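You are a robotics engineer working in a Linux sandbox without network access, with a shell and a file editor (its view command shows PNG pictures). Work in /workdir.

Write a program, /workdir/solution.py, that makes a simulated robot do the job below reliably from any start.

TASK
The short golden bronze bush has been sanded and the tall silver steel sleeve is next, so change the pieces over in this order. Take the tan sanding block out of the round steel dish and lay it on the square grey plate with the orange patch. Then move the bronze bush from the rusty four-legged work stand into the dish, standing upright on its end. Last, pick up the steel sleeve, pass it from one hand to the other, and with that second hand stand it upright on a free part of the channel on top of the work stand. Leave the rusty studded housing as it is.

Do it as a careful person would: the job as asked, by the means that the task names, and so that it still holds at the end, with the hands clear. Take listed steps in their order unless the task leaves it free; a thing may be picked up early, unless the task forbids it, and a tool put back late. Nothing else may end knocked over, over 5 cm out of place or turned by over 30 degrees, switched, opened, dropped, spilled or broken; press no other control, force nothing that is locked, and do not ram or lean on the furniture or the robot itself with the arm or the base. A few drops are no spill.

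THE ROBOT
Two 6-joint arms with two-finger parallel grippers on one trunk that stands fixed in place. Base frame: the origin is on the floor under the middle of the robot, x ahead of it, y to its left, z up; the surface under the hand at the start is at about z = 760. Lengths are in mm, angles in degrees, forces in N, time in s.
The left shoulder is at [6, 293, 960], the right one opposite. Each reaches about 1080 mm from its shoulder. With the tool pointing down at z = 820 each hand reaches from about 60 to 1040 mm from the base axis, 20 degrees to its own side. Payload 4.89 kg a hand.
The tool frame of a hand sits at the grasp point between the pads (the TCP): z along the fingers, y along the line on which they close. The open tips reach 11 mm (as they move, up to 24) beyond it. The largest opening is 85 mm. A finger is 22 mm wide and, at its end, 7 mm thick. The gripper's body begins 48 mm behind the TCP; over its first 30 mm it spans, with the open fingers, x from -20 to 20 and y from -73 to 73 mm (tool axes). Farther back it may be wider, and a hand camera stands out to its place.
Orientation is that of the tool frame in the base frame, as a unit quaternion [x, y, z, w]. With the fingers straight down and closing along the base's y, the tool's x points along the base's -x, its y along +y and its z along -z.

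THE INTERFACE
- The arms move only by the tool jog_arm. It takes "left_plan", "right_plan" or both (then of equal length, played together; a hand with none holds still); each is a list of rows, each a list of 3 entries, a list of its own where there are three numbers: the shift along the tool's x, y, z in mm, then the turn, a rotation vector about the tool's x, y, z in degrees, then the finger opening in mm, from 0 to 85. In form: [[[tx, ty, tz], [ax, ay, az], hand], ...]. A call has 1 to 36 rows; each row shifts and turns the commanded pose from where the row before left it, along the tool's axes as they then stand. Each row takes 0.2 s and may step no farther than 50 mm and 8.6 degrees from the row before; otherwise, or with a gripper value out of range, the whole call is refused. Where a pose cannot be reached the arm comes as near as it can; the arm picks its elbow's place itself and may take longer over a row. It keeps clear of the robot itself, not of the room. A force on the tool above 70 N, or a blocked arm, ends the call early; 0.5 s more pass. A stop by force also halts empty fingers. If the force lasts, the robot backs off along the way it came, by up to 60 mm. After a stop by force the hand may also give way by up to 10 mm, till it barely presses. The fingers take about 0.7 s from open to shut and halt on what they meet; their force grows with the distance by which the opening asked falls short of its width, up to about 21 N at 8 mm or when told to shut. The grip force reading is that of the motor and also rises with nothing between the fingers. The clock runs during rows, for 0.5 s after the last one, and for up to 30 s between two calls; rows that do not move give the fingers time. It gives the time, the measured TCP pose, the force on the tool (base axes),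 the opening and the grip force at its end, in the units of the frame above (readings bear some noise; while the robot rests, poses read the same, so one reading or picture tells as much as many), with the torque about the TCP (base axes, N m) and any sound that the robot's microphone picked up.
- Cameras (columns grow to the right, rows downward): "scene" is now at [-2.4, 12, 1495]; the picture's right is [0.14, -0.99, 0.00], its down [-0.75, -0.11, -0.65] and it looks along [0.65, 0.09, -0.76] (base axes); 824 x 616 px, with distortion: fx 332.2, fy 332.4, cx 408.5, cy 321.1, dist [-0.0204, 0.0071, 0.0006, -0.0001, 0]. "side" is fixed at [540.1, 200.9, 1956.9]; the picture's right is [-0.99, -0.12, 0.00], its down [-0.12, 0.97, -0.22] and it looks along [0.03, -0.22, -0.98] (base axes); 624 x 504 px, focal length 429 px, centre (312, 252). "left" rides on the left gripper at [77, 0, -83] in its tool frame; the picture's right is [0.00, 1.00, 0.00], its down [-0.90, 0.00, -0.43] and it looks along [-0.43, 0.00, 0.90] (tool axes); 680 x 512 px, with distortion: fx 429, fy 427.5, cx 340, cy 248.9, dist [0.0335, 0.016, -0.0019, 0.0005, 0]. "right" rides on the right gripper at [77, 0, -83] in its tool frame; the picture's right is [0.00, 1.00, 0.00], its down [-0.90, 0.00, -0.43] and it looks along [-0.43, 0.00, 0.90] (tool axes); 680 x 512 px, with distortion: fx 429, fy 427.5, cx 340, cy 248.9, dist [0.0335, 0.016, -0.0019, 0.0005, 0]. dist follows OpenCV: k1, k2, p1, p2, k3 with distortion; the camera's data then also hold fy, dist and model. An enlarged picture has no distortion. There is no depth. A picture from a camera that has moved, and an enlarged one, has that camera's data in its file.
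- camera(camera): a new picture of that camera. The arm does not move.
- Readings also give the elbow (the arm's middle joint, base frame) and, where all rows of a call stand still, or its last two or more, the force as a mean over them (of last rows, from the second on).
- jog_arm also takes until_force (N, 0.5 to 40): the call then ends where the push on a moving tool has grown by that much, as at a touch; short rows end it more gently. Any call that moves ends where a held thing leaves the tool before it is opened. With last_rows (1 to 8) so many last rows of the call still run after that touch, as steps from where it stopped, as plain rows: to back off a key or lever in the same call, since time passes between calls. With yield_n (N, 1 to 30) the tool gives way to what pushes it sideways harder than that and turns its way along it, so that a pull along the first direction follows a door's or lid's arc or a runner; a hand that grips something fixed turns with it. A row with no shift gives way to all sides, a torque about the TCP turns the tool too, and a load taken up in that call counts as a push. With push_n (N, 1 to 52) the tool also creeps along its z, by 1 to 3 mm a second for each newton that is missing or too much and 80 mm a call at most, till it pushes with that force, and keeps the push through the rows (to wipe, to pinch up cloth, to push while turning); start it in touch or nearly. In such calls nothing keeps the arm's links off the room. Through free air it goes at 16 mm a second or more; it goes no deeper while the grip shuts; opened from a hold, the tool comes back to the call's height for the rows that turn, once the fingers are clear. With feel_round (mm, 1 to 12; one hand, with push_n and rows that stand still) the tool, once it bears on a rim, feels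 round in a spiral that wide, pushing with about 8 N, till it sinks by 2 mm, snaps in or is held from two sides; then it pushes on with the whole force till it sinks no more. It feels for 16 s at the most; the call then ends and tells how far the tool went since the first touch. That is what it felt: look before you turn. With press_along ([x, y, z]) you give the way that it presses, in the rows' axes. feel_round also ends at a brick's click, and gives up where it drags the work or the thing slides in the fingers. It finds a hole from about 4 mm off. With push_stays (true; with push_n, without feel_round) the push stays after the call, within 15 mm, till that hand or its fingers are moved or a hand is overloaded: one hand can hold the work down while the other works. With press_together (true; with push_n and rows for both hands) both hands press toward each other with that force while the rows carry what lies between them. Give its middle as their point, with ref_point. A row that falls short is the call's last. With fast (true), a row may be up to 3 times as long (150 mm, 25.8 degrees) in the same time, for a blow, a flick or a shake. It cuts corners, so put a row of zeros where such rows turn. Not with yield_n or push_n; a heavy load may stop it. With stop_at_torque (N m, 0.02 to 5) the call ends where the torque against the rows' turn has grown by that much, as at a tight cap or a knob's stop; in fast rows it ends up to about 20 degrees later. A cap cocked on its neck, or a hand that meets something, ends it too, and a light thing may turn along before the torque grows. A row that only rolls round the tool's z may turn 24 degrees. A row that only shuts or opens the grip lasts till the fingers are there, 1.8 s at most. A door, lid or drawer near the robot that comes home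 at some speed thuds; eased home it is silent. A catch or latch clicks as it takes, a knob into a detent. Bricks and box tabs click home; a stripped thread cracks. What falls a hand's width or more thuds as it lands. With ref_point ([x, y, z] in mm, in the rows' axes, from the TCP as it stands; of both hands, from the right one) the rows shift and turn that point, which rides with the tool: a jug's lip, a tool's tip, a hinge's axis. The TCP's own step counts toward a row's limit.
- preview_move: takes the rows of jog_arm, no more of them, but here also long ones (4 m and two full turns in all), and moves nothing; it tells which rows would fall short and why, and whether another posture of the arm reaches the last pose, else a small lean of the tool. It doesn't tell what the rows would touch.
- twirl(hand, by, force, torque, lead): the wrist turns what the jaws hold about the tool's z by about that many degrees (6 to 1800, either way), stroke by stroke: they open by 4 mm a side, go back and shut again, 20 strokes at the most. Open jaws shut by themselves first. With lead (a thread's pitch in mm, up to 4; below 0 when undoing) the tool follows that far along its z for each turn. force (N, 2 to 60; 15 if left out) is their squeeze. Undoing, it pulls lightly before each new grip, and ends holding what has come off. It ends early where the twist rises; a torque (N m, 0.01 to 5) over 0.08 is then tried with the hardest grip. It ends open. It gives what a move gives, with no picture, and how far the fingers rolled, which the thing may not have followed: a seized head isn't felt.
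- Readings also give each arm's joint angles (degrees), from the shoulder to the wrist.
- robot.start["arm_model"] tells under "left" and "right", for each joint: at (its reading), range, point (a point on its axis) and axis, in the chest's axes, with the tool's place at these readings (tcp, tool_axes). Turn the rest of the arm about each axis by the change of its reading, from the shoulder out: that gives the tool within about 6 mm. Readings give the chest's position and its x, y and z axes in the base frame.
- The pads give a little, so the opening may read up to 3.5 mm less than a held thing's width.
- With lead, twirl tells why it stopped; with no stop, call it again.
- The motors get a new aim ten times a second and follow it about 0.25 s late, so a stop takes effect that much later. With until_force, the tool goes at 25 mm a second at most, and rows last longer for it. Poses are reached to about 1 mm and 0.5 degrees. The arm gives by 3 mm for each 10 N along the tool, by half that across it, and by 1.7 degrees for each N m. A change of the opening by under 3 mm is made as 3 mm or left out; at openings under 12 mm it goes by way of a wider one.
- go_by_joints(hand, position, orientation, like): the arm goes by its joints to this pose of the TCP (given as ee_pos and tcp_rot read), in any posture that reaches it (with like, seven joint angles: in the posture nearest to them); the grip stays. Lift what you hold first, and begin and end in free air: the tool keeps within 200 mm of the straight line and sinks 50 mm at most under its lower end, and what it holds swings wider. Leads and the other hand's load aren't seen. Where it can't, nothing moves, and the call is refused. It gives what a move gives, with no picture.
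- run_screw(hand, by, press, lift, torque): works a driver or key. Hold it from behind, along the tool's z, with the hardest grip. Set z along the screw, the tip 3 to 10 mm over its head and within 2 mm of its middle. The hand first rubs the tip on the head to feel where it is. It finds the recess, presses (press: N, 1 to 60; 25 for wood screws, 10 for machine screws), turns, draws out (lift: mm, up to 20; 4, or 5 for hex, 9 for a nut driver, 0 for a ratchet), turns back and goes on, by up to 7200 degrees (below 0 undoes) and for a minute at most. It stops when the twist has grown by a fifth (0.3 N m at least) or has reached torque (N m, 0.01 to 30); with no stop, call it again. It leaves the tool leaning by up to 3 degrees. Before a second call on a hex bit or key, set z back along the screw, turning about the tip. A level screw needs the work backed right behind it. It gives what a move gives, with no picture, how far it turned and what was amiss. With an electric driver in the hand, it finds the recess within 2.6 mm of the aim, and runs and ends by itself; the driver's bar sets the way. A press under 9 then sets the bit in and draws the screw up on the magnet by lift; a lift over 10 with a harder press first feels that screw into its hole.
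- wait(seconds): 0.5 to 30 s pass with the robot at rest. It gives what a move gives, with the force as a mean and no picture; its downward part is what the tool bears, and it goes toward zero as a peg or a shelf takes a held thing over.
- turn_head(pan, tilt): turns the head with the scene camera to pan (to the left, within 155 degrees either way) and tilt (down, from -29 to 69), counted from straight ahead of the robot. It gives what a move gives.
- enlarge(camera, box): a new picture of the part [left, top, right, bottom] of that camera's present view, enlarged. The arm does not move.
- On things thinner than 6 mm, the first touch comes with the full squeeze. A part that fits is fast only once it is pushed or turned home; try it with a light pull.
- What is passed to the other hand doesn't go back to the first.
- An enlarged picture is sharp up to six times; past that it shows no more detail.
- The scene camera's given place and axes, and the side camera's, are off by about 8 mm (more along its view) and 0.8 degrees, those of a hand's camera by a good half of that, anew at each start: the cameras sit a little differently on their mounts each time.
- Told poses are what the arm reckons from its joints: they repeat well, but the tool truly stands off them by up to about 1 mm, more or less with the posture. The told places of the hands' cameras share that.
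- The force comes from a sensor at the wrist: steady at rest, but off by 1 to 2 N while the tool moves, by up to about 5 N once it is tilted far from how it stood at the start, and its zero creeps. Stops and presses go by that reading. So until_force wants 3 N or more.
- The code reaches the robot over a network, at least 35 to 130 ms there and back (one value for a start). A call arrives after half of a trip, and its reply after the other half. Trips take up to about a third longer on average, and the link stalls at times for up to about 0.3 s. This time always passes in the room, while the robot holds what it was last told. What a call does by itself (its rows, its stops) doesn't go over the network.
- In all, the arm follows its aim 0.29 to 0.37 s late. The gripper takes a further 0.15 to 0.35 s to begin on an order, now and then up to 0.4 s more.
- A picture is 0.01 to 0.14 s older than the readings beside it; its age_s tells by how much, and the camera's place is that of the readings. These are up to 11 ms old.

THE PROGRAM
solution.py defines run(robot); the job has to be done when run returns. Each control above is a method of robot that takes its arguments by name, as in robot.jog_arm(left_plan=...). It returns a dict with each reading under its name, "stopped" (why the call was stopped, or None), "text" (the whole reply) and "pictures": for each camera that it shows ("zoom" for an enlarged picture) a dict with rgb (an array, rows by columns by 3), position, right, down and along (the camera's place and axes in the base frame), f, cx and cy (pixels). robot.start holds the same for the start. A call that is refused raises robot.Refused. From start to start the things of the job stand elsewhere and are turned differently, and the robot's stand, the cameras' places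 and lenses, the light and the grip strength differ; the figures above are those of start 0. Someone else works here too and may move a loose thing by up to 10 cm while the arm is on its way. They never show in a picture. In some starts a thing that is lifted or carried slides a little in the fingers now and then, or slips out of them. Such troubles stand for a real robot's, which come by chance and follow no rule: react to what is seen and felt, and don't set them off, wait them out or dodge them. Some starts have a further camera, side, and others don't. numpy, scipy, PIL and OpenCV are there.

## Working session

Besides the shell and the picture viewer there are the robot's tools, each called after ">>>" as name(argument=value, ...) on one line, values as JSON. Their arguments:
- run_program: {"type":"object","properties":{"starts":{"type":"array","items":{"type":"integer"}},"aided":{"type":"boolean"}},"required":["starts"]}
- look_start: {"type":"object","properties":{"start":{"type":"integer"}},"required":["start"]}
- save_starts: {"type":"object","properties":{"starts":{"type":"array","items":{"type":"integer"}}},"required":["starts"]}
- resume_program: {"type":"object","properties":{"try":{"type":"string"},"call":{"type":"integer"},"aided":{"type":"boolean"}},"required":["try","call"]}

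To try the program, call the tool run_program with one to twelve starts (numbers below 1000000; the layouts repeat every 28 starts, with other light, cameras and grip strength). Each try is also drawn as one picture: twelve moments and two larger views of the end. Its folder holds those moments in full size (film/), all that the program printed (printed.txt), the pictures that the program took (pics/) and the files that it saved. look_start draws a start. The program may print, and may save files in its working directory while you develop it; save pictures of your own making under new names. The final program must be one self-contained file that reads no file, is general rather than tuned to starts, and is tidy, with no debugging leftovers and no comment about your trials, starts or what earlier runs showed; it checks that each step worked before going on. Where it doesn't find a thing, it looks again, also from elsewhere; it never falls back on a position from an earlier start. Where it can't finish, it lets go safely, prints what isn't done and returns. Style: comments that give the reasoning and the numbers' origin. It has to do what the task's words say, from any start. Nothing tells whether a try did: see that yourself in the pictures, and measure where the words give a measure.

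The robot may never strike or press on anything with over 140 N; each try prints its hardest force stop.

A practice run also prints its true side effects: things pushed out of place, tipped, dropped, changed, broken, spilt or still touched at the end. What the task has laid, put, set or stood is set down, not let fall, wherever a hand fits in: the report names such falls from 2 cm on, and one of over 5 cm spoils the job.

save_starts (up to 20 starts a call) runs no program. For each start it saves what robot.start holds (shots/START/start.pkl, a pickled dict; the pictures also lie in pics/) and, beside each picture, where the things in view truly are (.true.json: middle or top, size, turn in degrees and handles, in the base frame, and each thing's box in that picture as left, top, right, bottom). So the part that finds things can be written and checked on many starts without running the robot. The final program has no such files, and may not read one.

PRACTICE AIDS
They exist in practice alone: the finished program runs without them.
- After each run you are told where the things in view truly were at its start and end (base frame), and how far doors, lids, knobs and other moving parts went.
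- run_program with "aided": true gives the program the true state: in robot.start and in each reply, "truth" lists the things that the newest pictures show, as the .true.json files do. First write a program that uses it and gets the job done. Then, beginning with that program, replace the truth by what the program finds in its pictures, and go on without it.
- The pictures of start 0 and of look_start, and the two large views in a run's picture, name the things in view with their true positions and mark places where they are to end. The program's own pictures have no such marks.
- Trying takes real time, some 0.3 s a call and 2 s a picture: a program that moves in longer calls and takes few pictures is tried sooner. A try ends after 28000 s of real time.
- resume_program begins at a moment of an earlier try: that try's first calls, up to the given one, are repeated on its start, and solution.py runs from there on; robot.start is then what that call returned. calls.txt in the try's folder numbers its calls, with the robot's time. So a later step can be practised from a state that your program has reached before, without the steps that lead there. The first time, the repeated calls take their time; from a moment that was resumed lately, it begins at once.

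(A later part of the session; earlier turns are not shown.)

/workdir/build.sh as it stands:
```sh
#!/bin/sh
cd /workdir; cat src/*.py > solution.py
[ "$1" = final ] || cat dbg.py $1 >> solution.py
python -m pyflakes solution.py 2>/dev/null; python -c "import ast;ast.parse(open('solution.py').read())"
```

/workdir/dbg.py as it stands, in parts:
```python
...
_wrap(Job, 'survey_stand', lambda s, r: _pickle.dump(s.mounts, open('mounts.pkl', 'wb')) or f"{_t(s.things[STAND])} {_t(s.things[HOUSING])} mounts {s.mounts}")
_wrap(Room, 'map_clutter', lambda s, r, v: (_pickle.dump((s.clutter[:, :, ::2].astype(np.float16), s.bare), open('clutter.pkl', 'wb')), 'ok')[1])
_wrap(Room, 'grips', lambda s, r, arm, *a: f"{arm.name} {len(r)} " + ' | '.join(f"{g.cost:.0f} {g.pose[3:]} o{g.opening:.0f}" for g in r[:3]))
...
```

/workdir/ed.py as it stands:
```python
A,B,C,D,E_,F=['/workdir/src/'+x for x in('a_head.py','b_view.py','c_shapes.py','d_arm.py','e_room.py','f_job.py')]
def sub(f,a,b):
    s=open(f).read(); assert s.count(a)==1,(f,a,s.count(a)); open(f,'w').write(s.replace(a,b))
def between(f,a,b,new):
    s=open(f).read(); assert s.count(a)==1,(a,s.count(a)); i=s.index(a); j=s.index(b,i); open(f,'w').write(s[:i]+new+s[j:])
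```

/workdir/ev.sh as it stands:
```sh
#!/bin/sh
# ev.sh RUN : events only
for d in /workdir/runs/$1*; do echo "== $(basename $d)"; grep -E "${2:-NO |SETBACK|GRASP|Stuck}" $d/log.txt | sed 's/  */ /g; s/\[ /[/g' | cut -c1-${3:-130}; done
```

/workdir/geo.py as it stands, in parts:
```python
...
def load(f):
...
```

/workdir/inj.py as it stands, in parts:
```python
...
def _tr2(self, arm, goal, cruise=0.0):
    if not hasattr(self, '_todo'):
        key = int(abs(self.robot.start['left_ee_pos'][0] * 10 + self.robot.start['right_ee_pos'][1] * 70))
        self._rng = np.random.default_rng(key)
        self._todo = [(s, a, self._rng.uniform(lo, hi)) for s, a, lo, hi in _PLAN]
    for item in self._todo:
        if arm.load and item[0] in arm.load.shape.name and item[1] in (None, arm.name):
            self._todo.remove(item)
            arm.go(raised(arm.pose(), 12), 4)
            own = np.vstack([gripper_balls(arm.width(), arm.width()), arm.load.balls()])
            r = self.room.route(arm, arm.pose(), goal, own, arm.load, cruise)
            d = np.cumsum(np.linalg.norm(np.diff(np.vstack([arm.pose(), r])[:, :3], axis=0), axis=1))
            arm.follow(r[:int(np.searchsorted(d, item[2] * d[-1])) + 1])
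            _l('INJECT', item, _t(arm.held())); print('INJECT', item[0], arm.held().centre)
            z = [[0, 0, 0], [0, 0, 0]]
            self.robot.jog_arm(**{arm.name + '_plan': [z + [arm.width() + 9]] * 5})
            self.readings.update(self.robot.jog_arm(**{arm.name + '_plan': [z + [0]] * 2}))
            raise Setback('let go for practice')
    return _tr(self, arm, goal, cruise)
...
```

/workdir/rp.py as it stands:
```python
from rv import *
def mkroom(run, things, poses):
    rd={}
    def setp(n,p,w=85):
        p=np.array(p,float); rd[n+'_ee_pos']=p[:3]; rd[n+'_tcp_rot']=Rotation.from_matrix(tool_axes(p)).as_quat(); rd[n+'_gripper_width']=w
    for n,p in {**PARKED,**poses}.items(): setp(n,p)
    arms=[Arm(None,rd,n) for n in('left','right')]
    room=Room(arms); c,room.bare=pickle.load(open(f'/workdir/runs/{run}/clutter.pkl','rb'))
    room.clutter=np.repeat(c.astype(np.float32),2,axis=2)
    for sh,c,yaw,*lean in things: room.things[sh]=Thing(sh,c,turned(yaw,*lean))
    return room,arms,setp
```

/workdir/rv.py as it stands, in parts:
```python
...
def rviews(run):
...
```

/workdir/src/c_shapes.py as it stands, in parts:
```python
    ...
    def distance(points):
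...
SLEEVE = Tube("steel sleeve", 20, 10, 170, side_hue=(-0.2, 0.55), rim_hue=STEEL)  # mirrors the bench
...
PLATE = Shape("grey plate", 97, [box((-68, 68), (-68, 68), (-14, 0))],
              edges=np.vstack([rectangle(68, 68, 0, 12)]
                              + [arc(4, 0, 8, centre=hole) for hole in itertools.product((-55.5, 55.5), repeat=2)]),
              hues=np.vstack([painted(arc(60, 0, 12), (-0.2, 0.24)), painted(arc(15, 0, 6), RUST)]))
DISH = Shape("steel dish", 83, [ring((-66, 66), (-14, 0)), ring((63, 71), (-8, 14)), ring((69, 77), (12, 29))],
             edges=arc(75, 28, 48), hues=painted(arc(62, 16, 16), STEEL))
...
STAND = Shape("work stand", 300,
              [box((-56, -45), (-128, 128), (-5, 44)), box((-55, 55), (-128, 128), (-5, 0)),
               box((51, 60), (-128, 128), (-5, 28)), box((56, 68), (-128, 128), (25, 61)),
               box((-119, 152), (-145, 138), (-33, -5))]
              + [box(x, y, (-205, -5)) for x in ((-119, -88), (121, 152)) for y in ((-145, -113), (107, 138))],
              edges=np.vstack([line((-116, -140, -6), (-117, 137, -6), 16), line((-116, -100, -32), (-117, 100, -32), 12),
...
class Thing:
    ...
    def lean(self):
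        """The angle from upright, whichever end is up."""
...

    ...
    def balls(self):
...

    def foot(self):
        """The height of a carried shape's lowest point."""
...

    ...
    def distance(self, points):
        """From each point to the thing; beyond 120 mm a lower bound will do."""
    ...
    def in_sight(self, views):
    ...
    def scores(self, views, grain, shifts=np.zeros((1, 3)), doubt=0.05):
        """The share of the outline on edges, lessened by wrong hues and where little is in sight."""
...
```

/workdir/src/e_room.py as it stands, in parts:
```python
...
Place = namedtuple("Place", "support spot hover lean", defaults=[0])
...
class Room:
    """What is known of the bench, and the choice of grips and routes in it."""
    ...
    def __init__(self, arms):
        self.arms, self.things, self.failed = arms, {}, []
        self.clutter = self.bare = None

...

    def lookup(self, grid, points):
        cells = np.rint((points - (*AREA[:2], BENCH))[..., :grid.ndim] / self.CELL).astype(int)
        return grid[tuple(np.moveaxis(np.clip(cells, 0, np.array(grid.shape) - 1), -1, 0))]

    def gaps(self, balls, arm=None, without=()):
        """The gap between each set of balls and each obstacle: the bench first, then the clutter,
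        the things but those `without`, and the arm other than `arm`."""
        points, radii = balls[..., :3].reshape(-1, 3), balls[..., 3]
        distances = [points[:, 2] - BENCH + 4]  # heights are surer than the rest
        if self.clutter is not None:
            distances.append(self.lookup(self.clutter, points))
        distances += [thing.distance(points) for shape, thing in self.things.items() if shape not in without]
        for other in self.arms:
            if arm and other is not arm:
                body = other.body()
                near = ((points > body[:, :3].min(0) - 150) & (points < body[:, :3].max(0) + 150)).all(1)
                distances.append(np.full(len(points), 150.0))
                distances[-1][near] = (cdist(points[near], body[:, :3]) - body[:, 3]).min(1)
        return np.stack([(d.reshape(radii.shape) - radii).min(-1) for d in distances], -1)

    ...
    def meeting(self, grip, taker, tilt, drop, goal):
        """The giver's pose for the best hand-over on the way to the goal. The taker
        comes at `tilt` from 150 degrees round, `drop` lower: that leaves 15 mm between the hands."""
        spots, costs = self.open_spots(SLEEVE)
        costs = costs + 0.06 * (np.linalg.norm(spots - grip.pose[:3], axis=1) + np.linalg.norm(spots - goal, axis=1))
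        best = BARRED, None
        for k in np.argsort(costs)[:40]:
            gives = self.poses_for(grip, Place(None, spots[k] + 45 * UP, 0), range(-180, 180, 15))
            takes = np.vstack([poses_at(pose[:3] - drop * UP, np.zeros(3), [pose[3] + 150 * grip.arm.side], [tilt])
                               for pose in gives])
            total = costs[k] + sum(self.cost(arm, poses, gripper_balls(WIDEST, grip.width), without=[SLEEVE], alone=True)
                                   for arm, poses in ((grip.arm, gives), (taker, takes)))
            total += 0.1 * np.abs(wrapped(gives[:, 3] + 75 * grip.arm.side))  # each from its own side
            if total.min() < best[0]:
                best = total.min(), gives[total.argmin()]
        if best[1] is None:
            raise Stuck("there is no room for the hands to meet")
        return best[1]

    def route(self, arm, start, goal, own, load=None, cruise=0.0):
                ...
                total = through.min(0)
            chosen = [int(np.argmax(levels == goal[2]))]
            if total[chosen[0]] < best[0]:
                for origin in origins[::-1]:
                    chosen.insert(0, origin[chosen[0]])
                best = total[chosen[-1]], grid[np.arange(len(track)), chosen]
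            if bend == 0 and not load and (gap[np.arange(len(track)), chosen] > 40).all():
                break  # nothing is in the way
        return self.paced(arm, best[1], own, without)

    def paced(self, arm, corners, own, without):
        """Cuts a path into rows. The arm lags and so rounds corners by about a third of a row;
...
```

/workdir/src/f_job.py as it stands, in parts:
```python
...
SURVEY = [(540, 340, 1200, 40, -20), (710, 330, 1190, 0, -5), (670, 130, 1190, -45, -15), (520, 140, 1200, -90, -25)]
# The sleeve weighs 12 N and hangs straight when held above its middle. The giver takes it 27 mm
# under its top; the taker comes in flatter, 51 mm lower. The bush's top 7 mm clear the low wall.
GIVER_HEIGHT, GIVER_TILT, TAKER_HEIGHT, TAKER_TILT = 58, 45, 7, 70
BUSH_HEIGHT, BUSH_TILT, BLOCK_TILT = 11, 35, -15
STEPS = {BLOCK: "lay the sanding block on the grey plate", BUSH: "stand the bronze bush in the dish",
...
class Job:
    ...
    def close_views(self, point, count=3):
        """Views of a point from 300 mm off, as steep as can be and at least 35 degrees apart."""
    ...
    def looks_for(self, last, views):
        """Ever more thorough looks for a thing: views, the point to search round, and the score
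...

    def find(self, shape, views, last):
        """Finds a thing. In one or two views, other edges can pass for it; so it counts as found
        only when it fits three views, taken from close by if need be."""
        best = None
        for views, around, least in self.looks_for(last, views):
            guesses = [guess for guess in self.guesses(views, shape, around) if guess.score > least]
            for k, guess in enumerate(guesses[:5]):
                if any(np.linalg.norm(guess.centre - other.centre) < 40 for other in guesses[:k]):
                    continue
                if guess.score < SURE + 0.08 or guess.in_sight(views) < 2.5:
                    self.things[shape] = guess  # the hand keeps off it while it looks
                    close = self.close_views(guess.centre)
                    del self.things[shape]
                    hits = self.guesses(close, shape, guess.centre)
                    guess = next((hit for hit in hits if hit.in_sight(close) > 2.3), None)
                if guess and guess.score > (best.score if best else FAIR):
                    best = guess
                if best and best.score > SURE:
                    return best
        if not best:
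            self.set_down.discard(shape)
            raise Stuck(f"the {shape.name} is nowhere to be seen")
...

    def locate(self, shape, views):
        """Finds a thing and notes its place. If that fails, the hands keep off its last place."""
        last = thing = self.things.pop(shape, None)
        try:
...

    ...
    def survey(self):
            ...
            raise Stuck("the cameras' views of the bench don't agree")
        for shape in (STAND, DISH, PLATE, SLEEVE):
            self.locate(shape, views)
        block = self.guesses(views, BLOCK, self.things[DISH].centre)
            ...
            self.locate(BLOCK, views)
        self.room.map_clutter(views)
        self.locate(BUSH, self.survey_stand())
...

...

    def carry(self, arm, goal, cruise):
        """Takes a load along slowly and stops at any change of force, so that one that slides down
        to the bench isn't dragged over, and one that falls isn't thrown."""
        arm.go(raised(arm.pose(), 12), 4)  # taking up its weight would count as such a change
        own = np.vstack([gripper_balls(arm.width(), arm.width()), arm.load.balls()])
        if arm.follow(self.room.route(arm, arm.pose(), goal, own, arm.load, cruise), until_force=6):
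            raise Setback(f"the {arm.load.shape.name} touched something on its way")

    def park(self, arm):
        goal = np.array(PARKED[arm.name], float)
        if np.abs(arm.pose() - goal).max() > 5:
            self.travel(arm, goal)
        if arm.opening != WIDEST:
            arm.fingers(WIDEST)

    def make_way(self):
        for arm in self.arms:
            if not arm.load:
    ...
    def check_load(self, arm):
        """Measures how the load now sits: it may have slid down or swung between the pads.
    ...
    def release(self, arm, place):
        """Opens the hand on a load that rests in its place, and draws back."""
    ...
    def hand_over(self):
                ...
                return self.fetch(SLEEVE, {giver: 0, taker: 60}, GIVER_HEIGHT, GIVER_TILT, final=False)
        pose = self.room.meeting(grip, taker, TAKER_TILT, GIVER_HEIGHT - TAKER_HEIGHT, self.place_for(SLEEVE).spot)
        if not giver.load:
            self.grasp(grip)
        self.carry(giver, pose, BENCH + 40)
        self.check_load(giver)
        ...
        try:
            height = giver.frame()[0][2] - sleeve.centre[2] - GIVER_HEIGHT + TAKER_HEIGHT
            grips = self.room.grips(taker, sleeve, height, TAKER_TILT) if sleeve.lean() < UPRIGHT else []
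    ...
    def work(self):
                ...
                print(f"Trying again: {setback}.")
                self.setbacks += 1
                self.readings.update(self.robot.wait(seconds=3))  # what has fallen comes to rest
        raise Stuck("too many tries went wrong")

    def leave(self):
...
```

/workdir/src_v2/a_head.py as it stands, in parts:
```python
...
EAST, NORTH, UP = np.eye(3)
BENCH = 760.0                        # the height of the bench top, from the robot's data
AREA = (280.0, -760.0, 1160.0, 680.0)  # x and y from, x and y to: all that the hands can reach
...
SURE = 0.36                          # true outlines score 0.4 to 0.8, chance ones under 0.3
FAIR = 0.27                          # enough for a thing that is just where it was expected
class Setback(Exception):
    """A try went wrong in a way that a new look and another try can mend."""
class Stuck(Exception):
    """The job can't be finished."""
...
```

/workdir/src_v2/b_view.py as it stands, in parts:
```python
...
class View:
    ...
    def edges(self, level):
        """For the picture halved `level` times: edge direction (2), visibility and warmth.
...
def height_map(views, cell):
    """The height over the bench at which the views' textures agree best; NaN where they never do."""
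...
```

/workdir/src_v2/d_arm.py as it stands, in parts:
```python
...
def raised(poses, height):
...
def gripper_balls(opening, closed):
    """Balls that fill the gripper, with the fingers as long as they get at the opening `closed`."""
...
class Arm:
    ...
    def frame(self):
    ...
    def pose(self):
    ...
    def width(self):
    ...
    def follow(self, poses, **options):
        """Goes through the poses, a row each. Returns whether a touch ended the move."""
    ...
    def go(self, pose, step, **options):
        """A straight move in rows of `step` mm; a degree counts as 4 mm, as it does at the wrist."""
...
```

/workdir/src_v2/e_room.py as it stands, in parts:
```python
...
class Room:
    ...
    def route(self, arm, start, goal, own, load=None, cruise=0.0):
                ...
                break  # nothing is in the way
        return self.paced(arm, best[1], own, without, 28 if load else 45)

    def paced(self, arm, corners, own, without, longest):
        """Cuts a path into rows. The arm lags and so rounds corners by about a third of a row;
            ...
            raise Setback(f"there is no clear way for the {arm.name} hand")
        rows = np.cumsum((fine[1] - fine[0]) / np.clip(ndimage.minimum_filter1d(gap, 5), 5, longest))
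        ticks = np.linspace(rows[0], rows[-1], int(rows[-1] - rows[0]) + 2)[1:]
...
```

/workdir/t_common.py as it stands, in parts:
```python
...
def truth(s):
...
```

View /workdir/o.png

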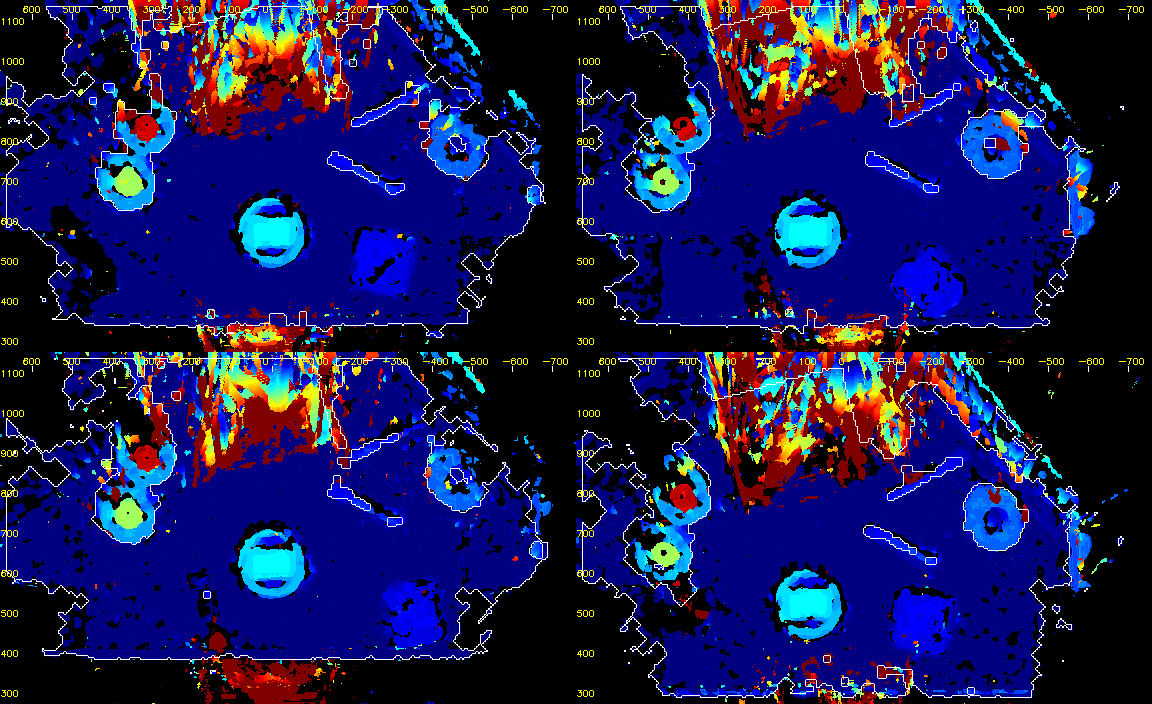

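View /workdir/o2.png

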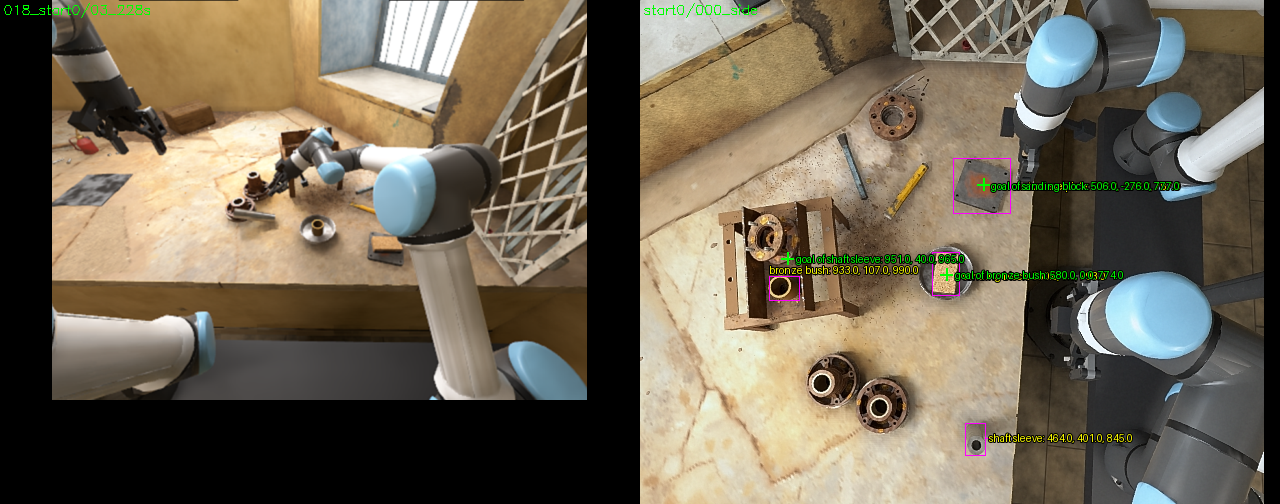

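```bash
cd /workdir && cat > e2.py <<'E'
from ed import *
between(E_,'        self.clutter = self.bare = None','    def lookup(self','''        self.heights = self.fence = self.clutter = self.bare = None

    def map_bench(self, views):
        """Maps the heights, and the distance from walls and the like. They can only be beyond the
        bench that was seen, so the arms keep 30 mm inside a line round it and the robot."""
        self.heights = height_map(views, self.CELL / 2)[::2, ::2].T
        parts, _ = ndimage.label(ndimage.binary_opening(self.heights <= 10))
        bench = np.argwhere(parts == np.bincount(parts[parts > 0]).argmax())
        robot = (np.array([(-300, -720), (-300, 720)]) - AREA[:2]) / self.CELL
        hull = cv2.convexHull(np.vstack([bench, robot])[:, ::-1].astype(np.int32))
        inside = cv2.fillConvexPoly(np.zeros(parts.shape, np.uint8), hull, 1)
        self.fence = ndimage.distance_transform_edt(inside, sampling=self.CELL) - 30

    def map_clutter(self):
        """Maps the distance from all else that is on the bench, and from its edges."""
        cells = np.argwhere(np.ones(self.heights.shape)) * self.CELL + AREA[:2]
        known = np.any([thing.distance(np.insert(cells, 2, thing.centre[2] - 10, axis=1)) < 30
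                        for thing in self.things.values()], axis=0).reshape(self.heights.shape)
        tops = ndimage.grey_opening(np.where(known, 0, np.nan_to_num(self.heights)), 3)  # drops stray matches
        tops = ndimage.grey_closing(tops, 5)  # fills in what has no texture
        filled = (np.arange(0, 300, self.CELL) <= tops[..., None]) & (tops[..., None] > 10)
        filled[0, 0, 0] = True  # a distance needs something to count from
        self.clutter = ndimage.distance_transform_edt(~filled, sampling=self.CELL).astype(np.float32)
        bench = ndimage.binary_fill_holes(ndimage.binary_closing((self.heights <= 10) | known, iterations=3))
        self.bare = ndimage.distance_transform_edt(bench & (tops <= 10), sampling=self.CELL)

''')
sub(E_,'''        if self.clutter is not None:
            distances.append(self.lookup(self.clutter, points))
''','''        distances += [self.lookup(grid, points) for grid in (self.fence, self.clutter) if grid is not None]
''')
sub(E_,'''each obstacle: the bench first, then the clutter,
        the things but those''','''each obstacle: the bench, the fence, the clutter,
        the things but those''')
sub(E_,'own, without)\n\n    def paced(self, arm, corners, own, without):','own, without, 28 if load else 45)\n\n    def paced(self, arm, corners, own, without, longest):')
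sub(E_,'5, 45))','5, longest))')
sub(E_,'spots[k] + 45 * UP','spots[k] + 35 * UP')
sub(F,'''        for shape in (STAND, DISH, PLATE, SLEEVE):
''','''        self.room.map_bench(views)
        for shape in (STAND, DISH, PLATE, SLEEVE):
''')
sub(F,'self.room.map_clutter(views)','self.room.map_clutter()')
between(F,'# The sleeve weighs 12 N','BUSH_HEIGHT,','''# The sleeve weighs 12 N and hangs straight when held above its middle. The giver takes it 31 mm
# under its top and carries it so low that it would still be between the pads if it slid down to the
# bench. The taker comes in flatter, 51 mm lower.
GIVER_HEIGHT, GIVER_TILT, GIVER_CRUISE = 54, 45, BENCH + 22
TAKER_HEIGHT, TAKER_TILT, TAKER_DROP = 8, 70, 51
# The bush is held where the fingers just clear the channel's low wall.
''')
sub(F,'GIVER_HEIGHT - TAKER_HEIGHT, self','TAKER_DROP, self')
sub(F,'self.carry(giver, pose, BENCH + 40)','self.carry(giver, pose, GIVER_CRUISE)')
sub(F,'giver.frame()[0][2] - sleeve.centre[2] - GIVER_HEIGHT + TAKER_HEIGHT','giver.frame()[0][2] - TAKER_DROP - sleeve.centre[2]')
between(F,'    def carry(self','    def park(self','''    def carry(self, arm, goal, cruise):
        """Takes a load along. While the sleeve is low, it may slide down to the bench and still be
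        between the pads. So there the hand goes slowly and stops when the weight comes off it,
        rather than drag the sleeve over."""
        arm.go(raised(arm.pose(), 18), 5)  # takes up the weight first
        shape, own = arm.load.shape, np.vstack([gripper_balls(arm.width(), arm.width()), arm.load.balls()])
        route = self.room.route(arm, arm.pose(), goal, own, arm.load, cruise)
        low = BENCH + 90 + arm.pose()[2] - arm.held().foot() if shape is SLEEVE else 0
        for guarded, poses in itertools.groupby(route, lambda pose: pose[2] < low):
            if arm.follow(list(poses), **({"until_force": 6} if guarded else {})):
                self.check_load(arm)
                held = arm.held()
                if held.lean() < 10 and held.foot() < BENCH + 8:  # it stands up to a lean of 13
                    self.release(arm, Place(None, np.r_[held.centre[:2], BENCH], 0))
                raise Setback(f"the {shape.name} slid in the fingers or touched something")

''')
between(F,'    def find(self','    def locate(self','''    def confirmed(self, guess, views):
        """What three close views show round a guess, scored no better than all views bear out."""
        self.things[guess.shape] = guess  # the hand keeps off it while it looks
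        close = self.close_views(guess.centre)
        del self.things[guess.shape]
        hits = [hit for hit in self.guesses(close, guess.shape, guess.centre) if hit.in_sight(close) > 2.3]
        for hit in hits:
            hit.score = min(hit.score, hit.scores(close + views, 2.0)[0] + 0.05)
        return hits

    def find(self, shape, views, last):
        """Finds a thing. In one or two views, other edges can pass for it; so it counts as found
        only when it fits three views, taken from close by if need be."""
        for views, around, least in self.looks_for(last, views):
            guesses = [guess for guess in self.guesses(views, shape, around) if guess.score > least]
            hits = []
            for k, guess in enumerate(guesses[:5]):
                if all(np.linalg.norm(guess.centre - other.centre) > 40 for other in guesses[:k]):
                    clear = guess.score > SURE + 0.08 and guess.in_sight(views) > 2.5
                    hits += [guess] if clear else self.confirmed(guess, views)
                    if any(hit.score > SURE for hit in hits):
                        return max(hits, key=lambda hit: hit.score)
        if any(hit.score > FAIR for hit in hits):  # half hidden, it seems; the hand checks on its way
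            return max(hits, key=lambda hit: hit.score)
        self.set_down.discard(shape)
        raise Stuck(f"the {shape.name} is nowhere to be seen")

''')
sub(F,'''                self.setbacks += 1
''','''                self.setbacks += 1
                if self.setbacks > 7:
                    break
''')
sub('dbg.py',"lambda s, r, v: (_pickle.dump((s.clutter[:, :, ::2].astype(np.float16), s.bare), open('clutter.pkl', 'wb')), 'ok')[1])","lambda s, r: (_pickle.dump((s.clutter[:, :, ::2].astype(np.float16), s.bare, s.fence), open('clutter.pkl', 'wb')), 'ok')[1])")
sub('rp.py',"c,room.bare=pickle","c,room.bare,room.fence=pickle")
sub('inj.py',"arm.pose(), 12), 4","arm.pose(), 18), 5")
E
python e2.py && ./build.sh && cat > t4.py <<'E'
from rv import *
for run in sorted(glob.glob('runs/014*')+glob.glob('runs/018*')+glob.glob('runs/013*')):
    run=run[5:]
    try: R,m=rviews(run)
    except Exception as e: print(run,e); continue
    V=[r['get']() for r in R[1:11]]
    room=Room([]); room.map_bench(V)
    s=int(run.split('start')[1]); d=truth(s)['dish']['c'][:2]-(580,0)
    f=lambda x: (np.argmax(room.fence[int((x+d[0]-280)/5)]>0)*5-760-d[1], 680-np.argmax(room.fence[int((x+d[0]-280)/5)][::-1]>0)*5)
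    print(run,d,[tuple(int(v) for v in f(x)) for x in (340,450,600,700,800,900,1000,1100)],flush=True)
E
python t4.py
```

```text
013_start0 [0. 0.] [(-655, 680), (-650, 680), (-640, 680), (-630, 635), (-545, 530), (-420, 210), (-760, 680), (-760, 680)]
013_start1 [  0. 100.] [(-695, 680), (-680, 680), (-655, 680), (-645, 680), (-595, 680), (-370, 65), (-860, 680), (-860, 680)]
013_start10 [0. 0.] [(-670, 680), (-665, 680), (-660, 680), (-650, 680), (-550, 625), (-435, 565), (-760, 680), (-760, 680)]
013_start2 [ 0. 50.] [(-675, 680), (-660, 680), (-645, 680), (-630, 680), (-590, 680), (-495, 680), (-390, 440), (-280, -220)]
013_start7 [ 0. 50.] [(-665, 680), (-655, 680), (-635, 680), (-620, 645), (-580, 560), (-490, 465), (-385, 350), (-810, 680)]
014_start11 [-50. 100.] [(-700, 680), (-680, 680), (-655, 680), (-640, 680), (-620, 640), (-510, 545), (-400, 410), (-290, -130)]
014_start23 [0. 0.] [(-655, 680), (-650, 680), (-640, 680), (-635, 650), (-570, 620), (-480, 570), (-390, 465), (-300, 70)]
014_start25 [-50.   0.] [(-655, 680), (-645, 680), (-635, 680), (-625, 680), (-595, 630), (-510, 585), (-410, 465), (-315, 95)]
014_start27 [50.  0.] [(-660, 680), (-650, 680), (-645, 680), (-625, 635), (-555, 545), (-460, 450), (-760, 680), (-760, 680)]
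014_start3 [50.  0.] [(-655, 680), (-645, 680), (-640, 680), (-625, 595), (-545, 500), (-440, 405), (-25, 310), (-760, 680)]
014_start4 [ 0. 50.] [(-670, 680), (-655, 680), (-640, 680), (-625, 680), (-585, 645), (-485, 630), (-390, 435), (-290, -120)]
014_start8 [ 0. 50.] [(-670, 680), (-655, 680), (-640, 680), (-625, 680), (-585, 680), (-435, 680), (-115, 630), (225, 595)]
014_start9 [ 0. 50.] [(-670, 680), (-655, 680), (-640, 680), (-630, 680), (-585, 680), (-495, 680), (-810, 680), (-810, 680)]
018_start0 [0. 0.] [(-655, 680), (-650, 680), (-640, 680), (-630, 650), (-560, 615), (-480, 325), (-760, 680), (-760, 680)]
018_start12 [  0. 100.] [(-690, 680), (-670, 680), (-645, 680), (-630, 625), (-585, 530), (-485, 430), (-385, 325), (-860, 680)]
018_start13 [-50. 100.] [(-695, 565), (-675, 540), (-650, 505), (-635, 480), (-590, 460), (-500, 435), (-395, 415), (-860, 680)]
018_start14 [-50.  50.] [(-680, 530), (-665, 500), (-650, 420), (-635, 305), (-620, 195), (-515, 85), (-410, -25), (-305, -140)]
018_start3 [50.  0.] [(-655, 680), (-645, 680), (-635, 680), (-625, 620), (-545, 570), (-435, 390), (-760, 680), (-760, 680)]
018_start8 [ 0. 50.] [(-675, 680), (-660, 680), (-640, 680), (-630, 680), (-585, 680), (-500, 680), (-395, 465), (-290, -210)]
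```

```bash
cd /workdir && cat > e3.py <<'E'
from ed import *
sub(E_,'''        """Maps the heights, and the distance from walls and the like. They can only be beyond the
        bench that was seen, so the arms keep 30 mm inside a line round it and the robot."""
''','''        """Maps the heights, and the distance from the wall and the gate on the right. Both begin
        where the bench ends, so the arms keep 30 mm inside a fence round the bench that was seen.
        The fence also takes in the robot, and the open room ahead and to the left."""
''')
sub(E_,'''        robot = (np.array([(-300, -720), (-300, 720)]) - AREA[:2]) / self.CELL
        hull = cv2.convexHull(np.vstack([bench, robot])''','''        posts = (np.array([(-300, -680), (-300, 900), (1300, 900), (1300, 0)]) - AREA[:2]) / self.CELL
        hull = cv2.convexHull(np.vstack([bench, posts])''')
E
python e3.py && ./build.sh
```

```text
(no output)
```

>>> run_program(starts=[0,3,12,14,25,15,16,17])

```text
start 0: the program ran to its end; ended at 357 s after 190 calls; force stops 0; side effects: none; picture: runs/019_start0/film.png
truly, at the start (base frame, mm): sanding block middle [580.0, 0.0, 793.0], turned -90.0 degrees; motor base plate middle [506.0, -276.0, 767.0], turned -103.0 degrees; bronze bush middle [933.0, 107.0, 990.0], turned -90.0 degrees; nut dish top [580.0, 0.0, 774.0], turned -90.0 degrees; shaft sleeve middle [464.0, 401.0, 845.0], turned 177.0 degrees; work stand channel top [951.0, 40.0, 965.0], turned -75.0 degrees
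truly, at the end (base frame, mm): sanding block middle [506.0, -275.0, 789.0], turned -101.0 degrees; motor base plate middle [506.0, -276.0, 767.0], turned -103.0 degrees; bronze bush middle [580.0, -1.0, 799.0], turned -88.0 degrees; nut dish top [580.0, 0.0, 774.0], turned -90.0 degrees; shaft sleeve middle [930.0, 109.0, 1050.0], turned -131.0 degrees; work stand channel top [951.0, 40.0, 965.0], turned -75.0 degrees; lattice gate middle [577.0, -686.0, 1183.0], turned to 0.0 degrees (shut 32.0, open -35.0); slatted gate leaf middle [464.0, -741.0, 1186.0], turned to 0.0 degrees (shut 0.0, open 170.0)
truly, parts that move: lattice gate turns from 32 (shut) to -35 (open) degrees: 0 at the start, 0 to 0 on the way, 0 at the end; slatted gate leaf turns from 0 (shut) to 170 (open) degrees: 0 at the start, 0 to 0 on the way, 0 at the end
Trying again: what was held has slipped out of the fingers.
Trying again: the steel sleeve slid in the fingers or touched something.
Done: the block is on the plate, the bush in the dish and the sleeve on the channel.

start 3: the program ran to its end; ended at 239 s after 136 calls; force stops 0; side effects: none; picture: runs/019_start3/film.png
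truly, at the start (base frame, mm): sanding block middle [630.0, 0.0, 793.0], turned -90.0 degrees; motor base plate middle [507.0, -355.0, 767.0], turned -169.0 degrees; bronze bush middle [983.0, 107.0, 990.0], turned -90.0 degrees; nut dish top [630.0, 0.0, 774.0], turned -90.0 degrees; shaft sleeve middle [445.0, 135.0, 845.0], turned -20.0 degrees
truly, at the end (base frame, mm): sanding block middle [506.0, -356.0, 789.0], turned -90.0 degrees; motor base plate middle [507.0, -355.0, 767.0], turned -169.0 degrees; bronze bush middle [627.0, -2.0, 799.0], turned -54.0 degrees; nut dish top [630.0, 0.0, 774.0], turned -90.0 degrees; shaft sleeve middle [981.0, 108.0, 1050.0], turned -55.0 degrees; work stand channel top [1001.0, 40.0, 965.0], turned -75.0 degrees
truly, parts that move: lattice gate turns from 32 (shut) to -35 (open) degrees: 0 at the start, 0 to 0 on the way, 0 at the end; slatted gate leaf turns from 0 (shut) to 170 (open) degrees: 0 at the start, 0 to 0 on the way, 0 at the end
Done: the block is on the plate, the bush in the dish and the sleeve on the channel.

start 12: the program ran to its end; ended at 244 s after 136 calls; force stops 0; side effects: none; picture: runs/019_start12/film.png
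truly, at the start (base frame, mm): sanding block middle [580.0, 100.0, 793.0], turned -90.0 degrees; motor base plate middle [452.0, -200.0, 767.0], turned 131.0 degrees; bronze bush middle [933.0, 207.0, 990.0], turned -90.0 degrees; nut dish top [580.0, 100.0, 774.0], turned -90.0 degrees; shaft sleeve middle [443.0, 209.0, 845.0], turned 121.0 degrees; work stand channel top [951.0, 140.0, 965.0], turned -75.0 degrees; lattice gate middle [577.0, -586.0, 1183.0], turned to 0.0 degrees (shut 32.0, open -35.0)
truly, at the end (base frame, mm): sanding block middle [451.0, -204.0, 789.0], turned -90.0 degrees; motor base plate middle [452.0, -200.0, 767.0], turned 131.0 degrees; bronze bush middle [582.0, 100.0, 799.0], turned -89.0 degrees; nut dish top [581.0, 100.0, 774.0], turned -90.0 degrees; shaft sleeve middle [933.0, 207.0, 1050.0], turned 152.0 degrees; work stand channel top [951.0, 140.0, 965.0], turned -75.0 degrees; lattice gate middle [577.0, -586.0, 1183.0], turned to 0.0 degrees (shut 32.0, open -35.0); slatted gate leaf middle [464.0, -641.0, 1186.0], turned to 0.0 degrees (shut 0.0, open 170.0)
truly, parts that move: lattice gate turns from 32 (shut) to -35 (open) degrees: 0 at the start, 0 to 0 on the way, 0 at the end; slatted gate leaf turns from 0 (shut) to 170 (open) degrees: 0 at the start, 0 to 0 on the way, 0 at the end
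Done: the block is on the plate, the bush in the dish and the sleeve on the channel.

start 14: the program ran to its end; ended at 247 s after 134 calls; force stops 0; side effects: none; picture: runs/019_start14/film.png
truly, at the start (base frame, mm): sanding block middle [530.0, 50.0, 793.0], turned -90.0 degrees; motor base plate middle [432.0, -234.0, 767.0], turned 113.0 degrees; bronze bush middle [883.0, 157.0, 990.0], turned -90.0 degrees; nut dish top [530.0, 50.0, 774.0], turned -90.0 degrees; shaft sleeve middle [584.0, 178.0, 845.0], turned 133.0 degrees; work stand channel top [901.0, 90.0, 965.0], turned -75.0 degrees; scale flake middle [898.0, 188.0, 967.0], turned 20.0 degrees
truly, at the end (base frame, mm): sanding block middle [431.0, -236.0, 789.0], turned -90.0 degrees; motor base plate middle [432.0, -234.0, 767.0], turned 113.0 degrees; bronze bush middle [528.0, 49.0, 799.0], turned -58.0 degrees; nut dish top [530.0, 50.0, 774.0], turned -90.0 degrees; shaft sleeve middle [882.0, 160.0, 1051.0], turned 175.0 degrees; lattice gate middle [527.0, -636.0, 1183.0], turned to 0.0 degrees (shut 32.0, open -35.0); slatted gate leaf middle [414.0, -691.0, 1186.0], turned to 0.0 degrees (shut 0.0, open 170.0)
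truly, parts that move: lattice gate turns from 32 (shut) to -35 (open) degrees: 0 at the start, 0 to 0 on the way, 0 at the end; slatted gate leaf turns from 0 (shut) to 170 (open) degrees: 0 at the start, 0 to 0 on the way, 0 at the end
Done: the block is on the plate, the bush in the dish and the sleeve on the channel.

start 25: the program ran to its end; ended at 290 s after 144 calls; force stops 0; side effects: none; picture: runs/019_start25/film.png
truly, at the start (base frame, mm): sanding block middle [530.0, 0.0, 793.0], turned -90.0 degrees; motor base plate middle [412.0, -441.0, 767.0], turned -108.0 degrees; bronze bush middle [883.0, 107.0, 990.0], turned -90.0 degrees; nut dish top [530.0, 0.0, 774.0], turned -90.0 degrees; shaft sleeve middle [668.0, -1.0, 845.0], turned 168.0 degrees; lattice gate middle [526.0, -686.0, 1183.0], turned to 0.0 degrees (shut 32.0, open -35.0)
truly, at the end (base frame, mm): sanding block middle [412.0, -440.0, 789.0], turned -90.0 degrees; motor base plate middle [412.0, -441.0, 767.0], turned -108.0 degrees; bronze bush middle [530.0, 1.0, 799.0], turned -90.0 degrees; nut dish top [531.0, 0.0, 774.0], turned -90.0 degrees; shaft sleeve middle [882.0, 108.0, 1050.0], turned -172.0 degrees; lattice gate middle [526.0, -686.0, 1183.0], turned to 0.0 degrees (shut 32.0, open -35.0); slatted gate leaf middle [414.0, -741.0, 1186.0], turned to 0.0 degrees (shut 0.0, open 170.0)
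truly, parts that move: lattice gate turns from 32 (shut) to -35 (open) degrees: 0 at the start, 0 to 0 on the way, 0 at the end; slatted gate leaf turns from 0 (shut) to 170 (open) degrees: 0 at the start, 0 to 0 on the way, 0 at the end
Done: the block is on the plate, the bush in the dish and the sleeve on the channel.

start 15: the program ran to its end; ended at 263 s after 142 calls; force stops 0; side effects: none; picture: runs/019_start15/film.png
truly, at the start (base frame, mm): sanding block middle [580.0, 100.0, 793.0], turned -90.0 degrees; motor base plate middle [565.0, -263.0, 767.0], turned -9.0 degrees; bronze bush middle [933.0, 207.0, 990.0], turned -90.0 degrees; nut dish top [580.0, 100.0, 774.0], turned -90.0 degrees; shaft sleeve middle [532.0, 406.0, 845.0], turned -103.0 degrees; lattice gate middle [576.0, -586.0, 1183.0], turned to 0.0 degrees (shut 32.0, open -35.0)
truly, at the end (base frame, mm): sanding block middle [565.0, -261.0, 789.0], turned -90.0 degrees; motor base plate middle [565.0, -263.0, 767.0], turned -9.0 degrees; bronze bush middle [580.0, 99.0, 799.0], turned -90.0 degrees; nut dish top [580.0, 100.0, 774.0], turned -90.0 degrees; shaft sleeve middle [931.0, 208.0, 1050.0], turned -42.0 degrees; lattice gate middle [576.0, -586.0, 1183.0], turned to 0.0 degrees (shut 32.0, open -35.0); slatted gate leaf middle [464.0, -641.0, 1186.0], turned to 0.0 degrees (shut 0.0, open 170.0)
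truly, parts that move: lattice gate turns from 32 (shut) to -35 (open) degrees: 0 at the start, 0 to 0 on the way, 0 at the end; slatted gate leaf turns from 0 (shut) to 170 (open) degrees: 0 at the start, 0 to 0 on the way, 0 at the end
Done: the block is on the plate, the bush in the dish and the sleeve on the channel.

start 16: the program ran to its end; ended at 292 s after 166 calls; force stops 0; side effects: none; picture: runs/019_start16/film.png
truly, at the start (base frame, mm): sanding block middle [580.0, 50.0, 793.0], turned -90.0 degrees; motor base plate middle [515.0, -257.0, 767.0], turned -42.0 degrees; bronze bush middle [933.0, 157.0, 990.0], turned -90.0 degrees; nut dish top [580.0, 50.0, 774.0], turned -90.0 degrees; shaft sleeve middle [411.0, 209.0, 845.0], turned 90.0 degrees
truly, at the end (base frame, mm): sanding block middle [516.0, -254.0, 789.0], turned -90.0 degrees; motor base plate middle [515.0, -257.0, 767.0], turned -42.0 degrees; bronze bush middle [579.0, 46.0, 799.0], turned -40.0 degrees; nut dish top [581.0, 49.0, 774.0], turned -90.0 degrees; shaft sleeve middle [932.0, 156.0, 1050.0], turned 120.0 degrees; lattice gate middle [576.0, -636.0, 1183.0], turned to 0.0 degrees (shut 32.0, open -35.0); slatted gate leaf middle [464.0, -691.0, 1186.0], turned to 0.0 degrees (shut 0.0, open 170.0)
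truly, parts that move: lattice gate turns from 32 (shut) to -35 (open) degrees: 0 at the start, 0 to 0 on the way, 0 at the end; slatted gate leaf turns from 0 (shut) to 170 (open) degrees: 0 at the start, 0 to 0 on the way, 0 at the end
Done: the block is on the plate, the bush in the dish and the sleeve on the channel.

start 17: the program ran to its end; ended at 246 s after 134 calls; force stops 0; side effects: none; picture: runs/019_start17/film.png
truly, at the start (base frame, mm): sanding block middle [580.0, 0.0, 793.0], turned -90.0 degrees; motor base plate middle [464.0, -360.0, 767.0], turned 59.0 degrees; bronze bush middle [933.0, 107.0, 990.0], turned -90.0 degrees; nut dish top [580.0, 0.0, 774.0], turned -90.0 degrees; shaft sleeve middle [391.0, 130.0, 845.0], turned 109.0 degrees; lattice gate middle [576.0, -686.0, 1183.0], turned to 0.0 degrees (shut 32.0, open -35.0)
truly, at the end (base frame, mm): sanding block middle [464.0, -359.0, 789.0], turned -120.0 degrees; motor base plate middle [464.0, -360.0, 767.0], turned 59.0 degrees; bronze bush middle [579.0, -3.0, 799.0], turned -40.0 degrees; nut dish top [580.0, 0.0, 774.0], turned -90.0 degrees; shaft sleeve middle [933.0, 106.0, 1050.0], turned 164.0 degrees; work stand channel top [951.0, 40.0, 965.0], turned -75.0 degrees; lattice gate middle [576.0, -686.0, 1183.0], turned to 0.0 degrees (shut 32.0, open -35.0); slatted gate leaf middle [464.0, -741.0, 1186.0], turned to 0.0 degrees (shut 0.0, open 170.0)
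truly, parts that move: lattice gate turns from 32 (shut) to -35 (open) degrees: 0 at the start, 0 to 0 on the way, 0 at the end; slatted gate leaf turns from 0 (shut) to 170 (open) degrees: 0 at the start, 0 to 0 on the way, 0 at the end
Done: the block is on the plate, the bush in the dish and the sleeve on the channel.
```

```bash
cd /workdir && ls runs | tail -9 && ./ev.sh 019 'NO |SETBACK|Stuck|guesses . ?v \[' 170 && grep -B2 -A8 "SETBACK" runs/019_start0/log.txt | sed 's/  */ /g; s/\[ /[/g' | cut -c1-200
```

```text
018_start8
019_start0
019_start12
019_start14
019_start15
019_start16
019_start17
019_start25
019_start3
== 019_start0
[68.8] guesses 3v [462.9 398.7 845. ] sleeve[463.4 400.1 845. ] lean0 yaw0 s0.60 
[109.2] SETBACK what was held has slipped out of the fingers
[140.6] guesses 3v [540.2 -153.1 775.1] block[549.5 -117.6 797. ] lean26 yaw-95 s0.52 | block[474.6 -346.3 800.1] lean12 yaw-21 s0.36 | block[443.4 -347.2 789. ] lean0 ya
[264.0] SETBACK the steel sleeve slid in the fingers or touched something
[356.0] tracked 2v NO sleeve[934.8 109.6 1050. ] lean0 yaw-40 s0.12 d[4.4 1.3 0. ] vis0.5 far0.23@80 
== 019_start12
[69.3] tracked 2v NO bush[932.3 205.9 990. ] lean0 yaw0 s0.35 d[-1.1 -0.6 0. ] vis1.6 far0.51@96 
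[111.7] tracked 2v NO bush[932.3 205.8 990. ] lean0 yaw0 s0.36 d[-1.1 -0.8 0. ] vis1.6 far0.51@96 
[243.3] tracked 2v NO sleeve[934.7 205.9 1050. ] lean0 yaw-40 s0.21 d[2.3 0.3 0. ] vis0.6 far0.32@40 
== 019_start14
[246.3] tracked 2v NO sleeve[878.1 159.8 1050. ] lean0 yaw-20 s0.30 d[-4.4 1.5 0. ] vis0.7 far0.42@42 
== 019_start15
[66.9] guesses 3v [533.2 405.1 845. ] sleeve[533.3 404.9 845. ] lean0 yaw0 s0.68 
[81.1] tracked 2v NO bush[936.7 207.2 990. ] lean0 yaw0 s0.08 d[3.1 0.5 0. ] vis0.7 far0.28@50 
[123.7] tracked 2v NO bush[931.3 205.9 990. ] lean0 yaw0 s0.05 d[-2.4 -0.8 0. ] vis0.7 far0.17@43 
[262.3] tracked 2v NO sleeve[935.3 200.1 1050. ] lean0 yaw-30 s0.07 d[2. -7.1 0. ] vis0.4 far0.18@81 
== 019_start16
[72.0] tracked 2v NO bush[934.1 156.1 990. ] lean0 yaw0 s0.37 d[-0.8 0.2 0. ] vis1.5 far0.53@92 
[113.9] tracked 2v NO bush[934. 156.1 990. ] lean0 yaw0 s0.37 d[-0.9 0.2 0. ] vis1.5 far0.53@92 
[291.6] tracked 2v NO sleeve[930.4 154.8 1050. ] lean0 yaw-20 s0.23 d[-4. -0.4 0. ] vis0.6 far0.42@43 
== 019_start17
[245.5] tracked 2v NO sleeve[927.8 104.2 1050. ] lean0 yaw-40 s0.22 d[-6.6 -1. 0. ] vis0.6 far0.40@43 
== 019_start25
[288.7] tracked 2v NO sleeve[892. 109.9 1050. ] lean0 yaw-20 s0.18 d[10.1 1.5 0. ] vis0.6 far0.26@90 
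== 019_start3
[70.2] tracked 2v NO bush[985.9 104.9 990. ] lean0 yaw0 s0.07 d[3.5 -1.2 0. ] vis0.3 far0.35@52 
[109.9] tracked 2v NO bush[974.2 113.7 990. ] lean0 yaw0 s0.07 d[-8.2 7.6 0. ] vis0.3 far0.34@52 
[238.4] tracked 2v NO sleeve[991.5 115.5 1050. ] lean0 yaw-40 s0.06 d[10.7 8. 0. ] vis0.2 far0.18@95 
[106.5] jog right 4 [580.4 1.3 826.8 89.9 -4.7] w61.9 F[0.4 -0.3 -0.6] 
[106.5] route right 14 rows to [506.2 -274.9 833.9 90. -4.6] gap [10. 15. 26. 31. 31. 31. 31. 32. 34. 35. 28. 28. 28. 28.] via [[580, 1, 834], [579, -2, 857], [566, -50, 866], [553, -102, 866], [539, 
[109.2] SETBACK what was held has slipped out of the fingers
[109.2] jog RAISED Setback('what was held has slipped out of the fingers')
[117.5] jog right 10 [539.8 -149.3 955.2 89.9 -4.5] w0.0 F[-0.1 -0.5 -0.1] 
[117.5] route right 13 rows to [400. -300. 1230. 0. 0.] gap [100. 100. 100. 100. 100. 100. 100. 100. 100. 100. 100. 100. 100.] 
[120.9] jog right 13 [400. -298.7 1230. 0.1 0.2] w0.0 F[0.3 -0.2 0.3] 
[123.0] jog right 2 [400.1 -298.6 1230. 0.1 0.1] w85.0 F[0.2 -0.1 0.2] 
[123.0] guesses 2v None block[1007.7 -64.5 980. ] lean0 yaw12 s0.45 | block[508.7 -111.1 775. ] lean0 yaw64 s0.39 | block[627.8 319.6 775. ] lean0 yaw126 s0.38 (10.1s)
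[123.0] route right 9 rows to [572.1 -153.1 966.5 0. -25. ] gap [100. 100. 100. 100. 100. 100. 100. 89. 99.] 
[135.9] jog right 9 [571.7 -153.9 966.2 -0.4 -25.3] w85.0 F[0.1 0.2 0.5] 
--
[262.0] jog right 5 [456.4 382. 940.1 69.9 45.1] w84.7 F[-0.2 1.8 0.4] 
[264.0] jog right 6 [436.2 325.2 1000.2 69.9 45.1] w84.7 F[0.2 1.7 0.5] 
[264.0] SETBACK the steel sleeve slid in the fingers or touched something
[267.6] route right 18 rows to [400. -300. 1230. 0. 0.] gap [92. 74. 65. 65. 71. 89. 100. 100. 100.] 
[271.9] jog right 18 [399.4 -298.7 1232.4 -0. -0.2] w84.7 F[0.1 0.3 0.7] 
[271.9] tracked 2v OK stand[948.6 39.7 965. ] lean0 yaw15 s0.66 d[-0.7 -0.7 0. ] vis2.0 far0.66@1 
[271.9] tracked 2v OK dish[579.3 -0.9 774. ] lean0 yaw0 s0.60 d[0.3 0.4 0. ] vis2.0 far0.60@0 
[271.9] tracked 2v OK plate[505.9 -275.9 774. ] lean0 yaw77 s0.53 d[-0.3 0.4 0. ] vis1.0 far0.41@8 
[271.9] tracked 2v OK block[504.7 -273.7 789. ] lean0 yaw79 s0.63 d[-1.3 2.7 0. ] vis1.0 far0.63@3 
[271.9] tracked 2v OK bush[579.1 -1.9 799. ] lean0 yaw-10 s0.70 d[0.6 -1.5 0. ] vis2.0 far0.70@2 
[271.9] tracked 2v OK sleeve[464. 398.1 845. ] lean0 yaw70 s0.65 d[1.2 0.6 0. ] vis1.0 far0.65@1 
```

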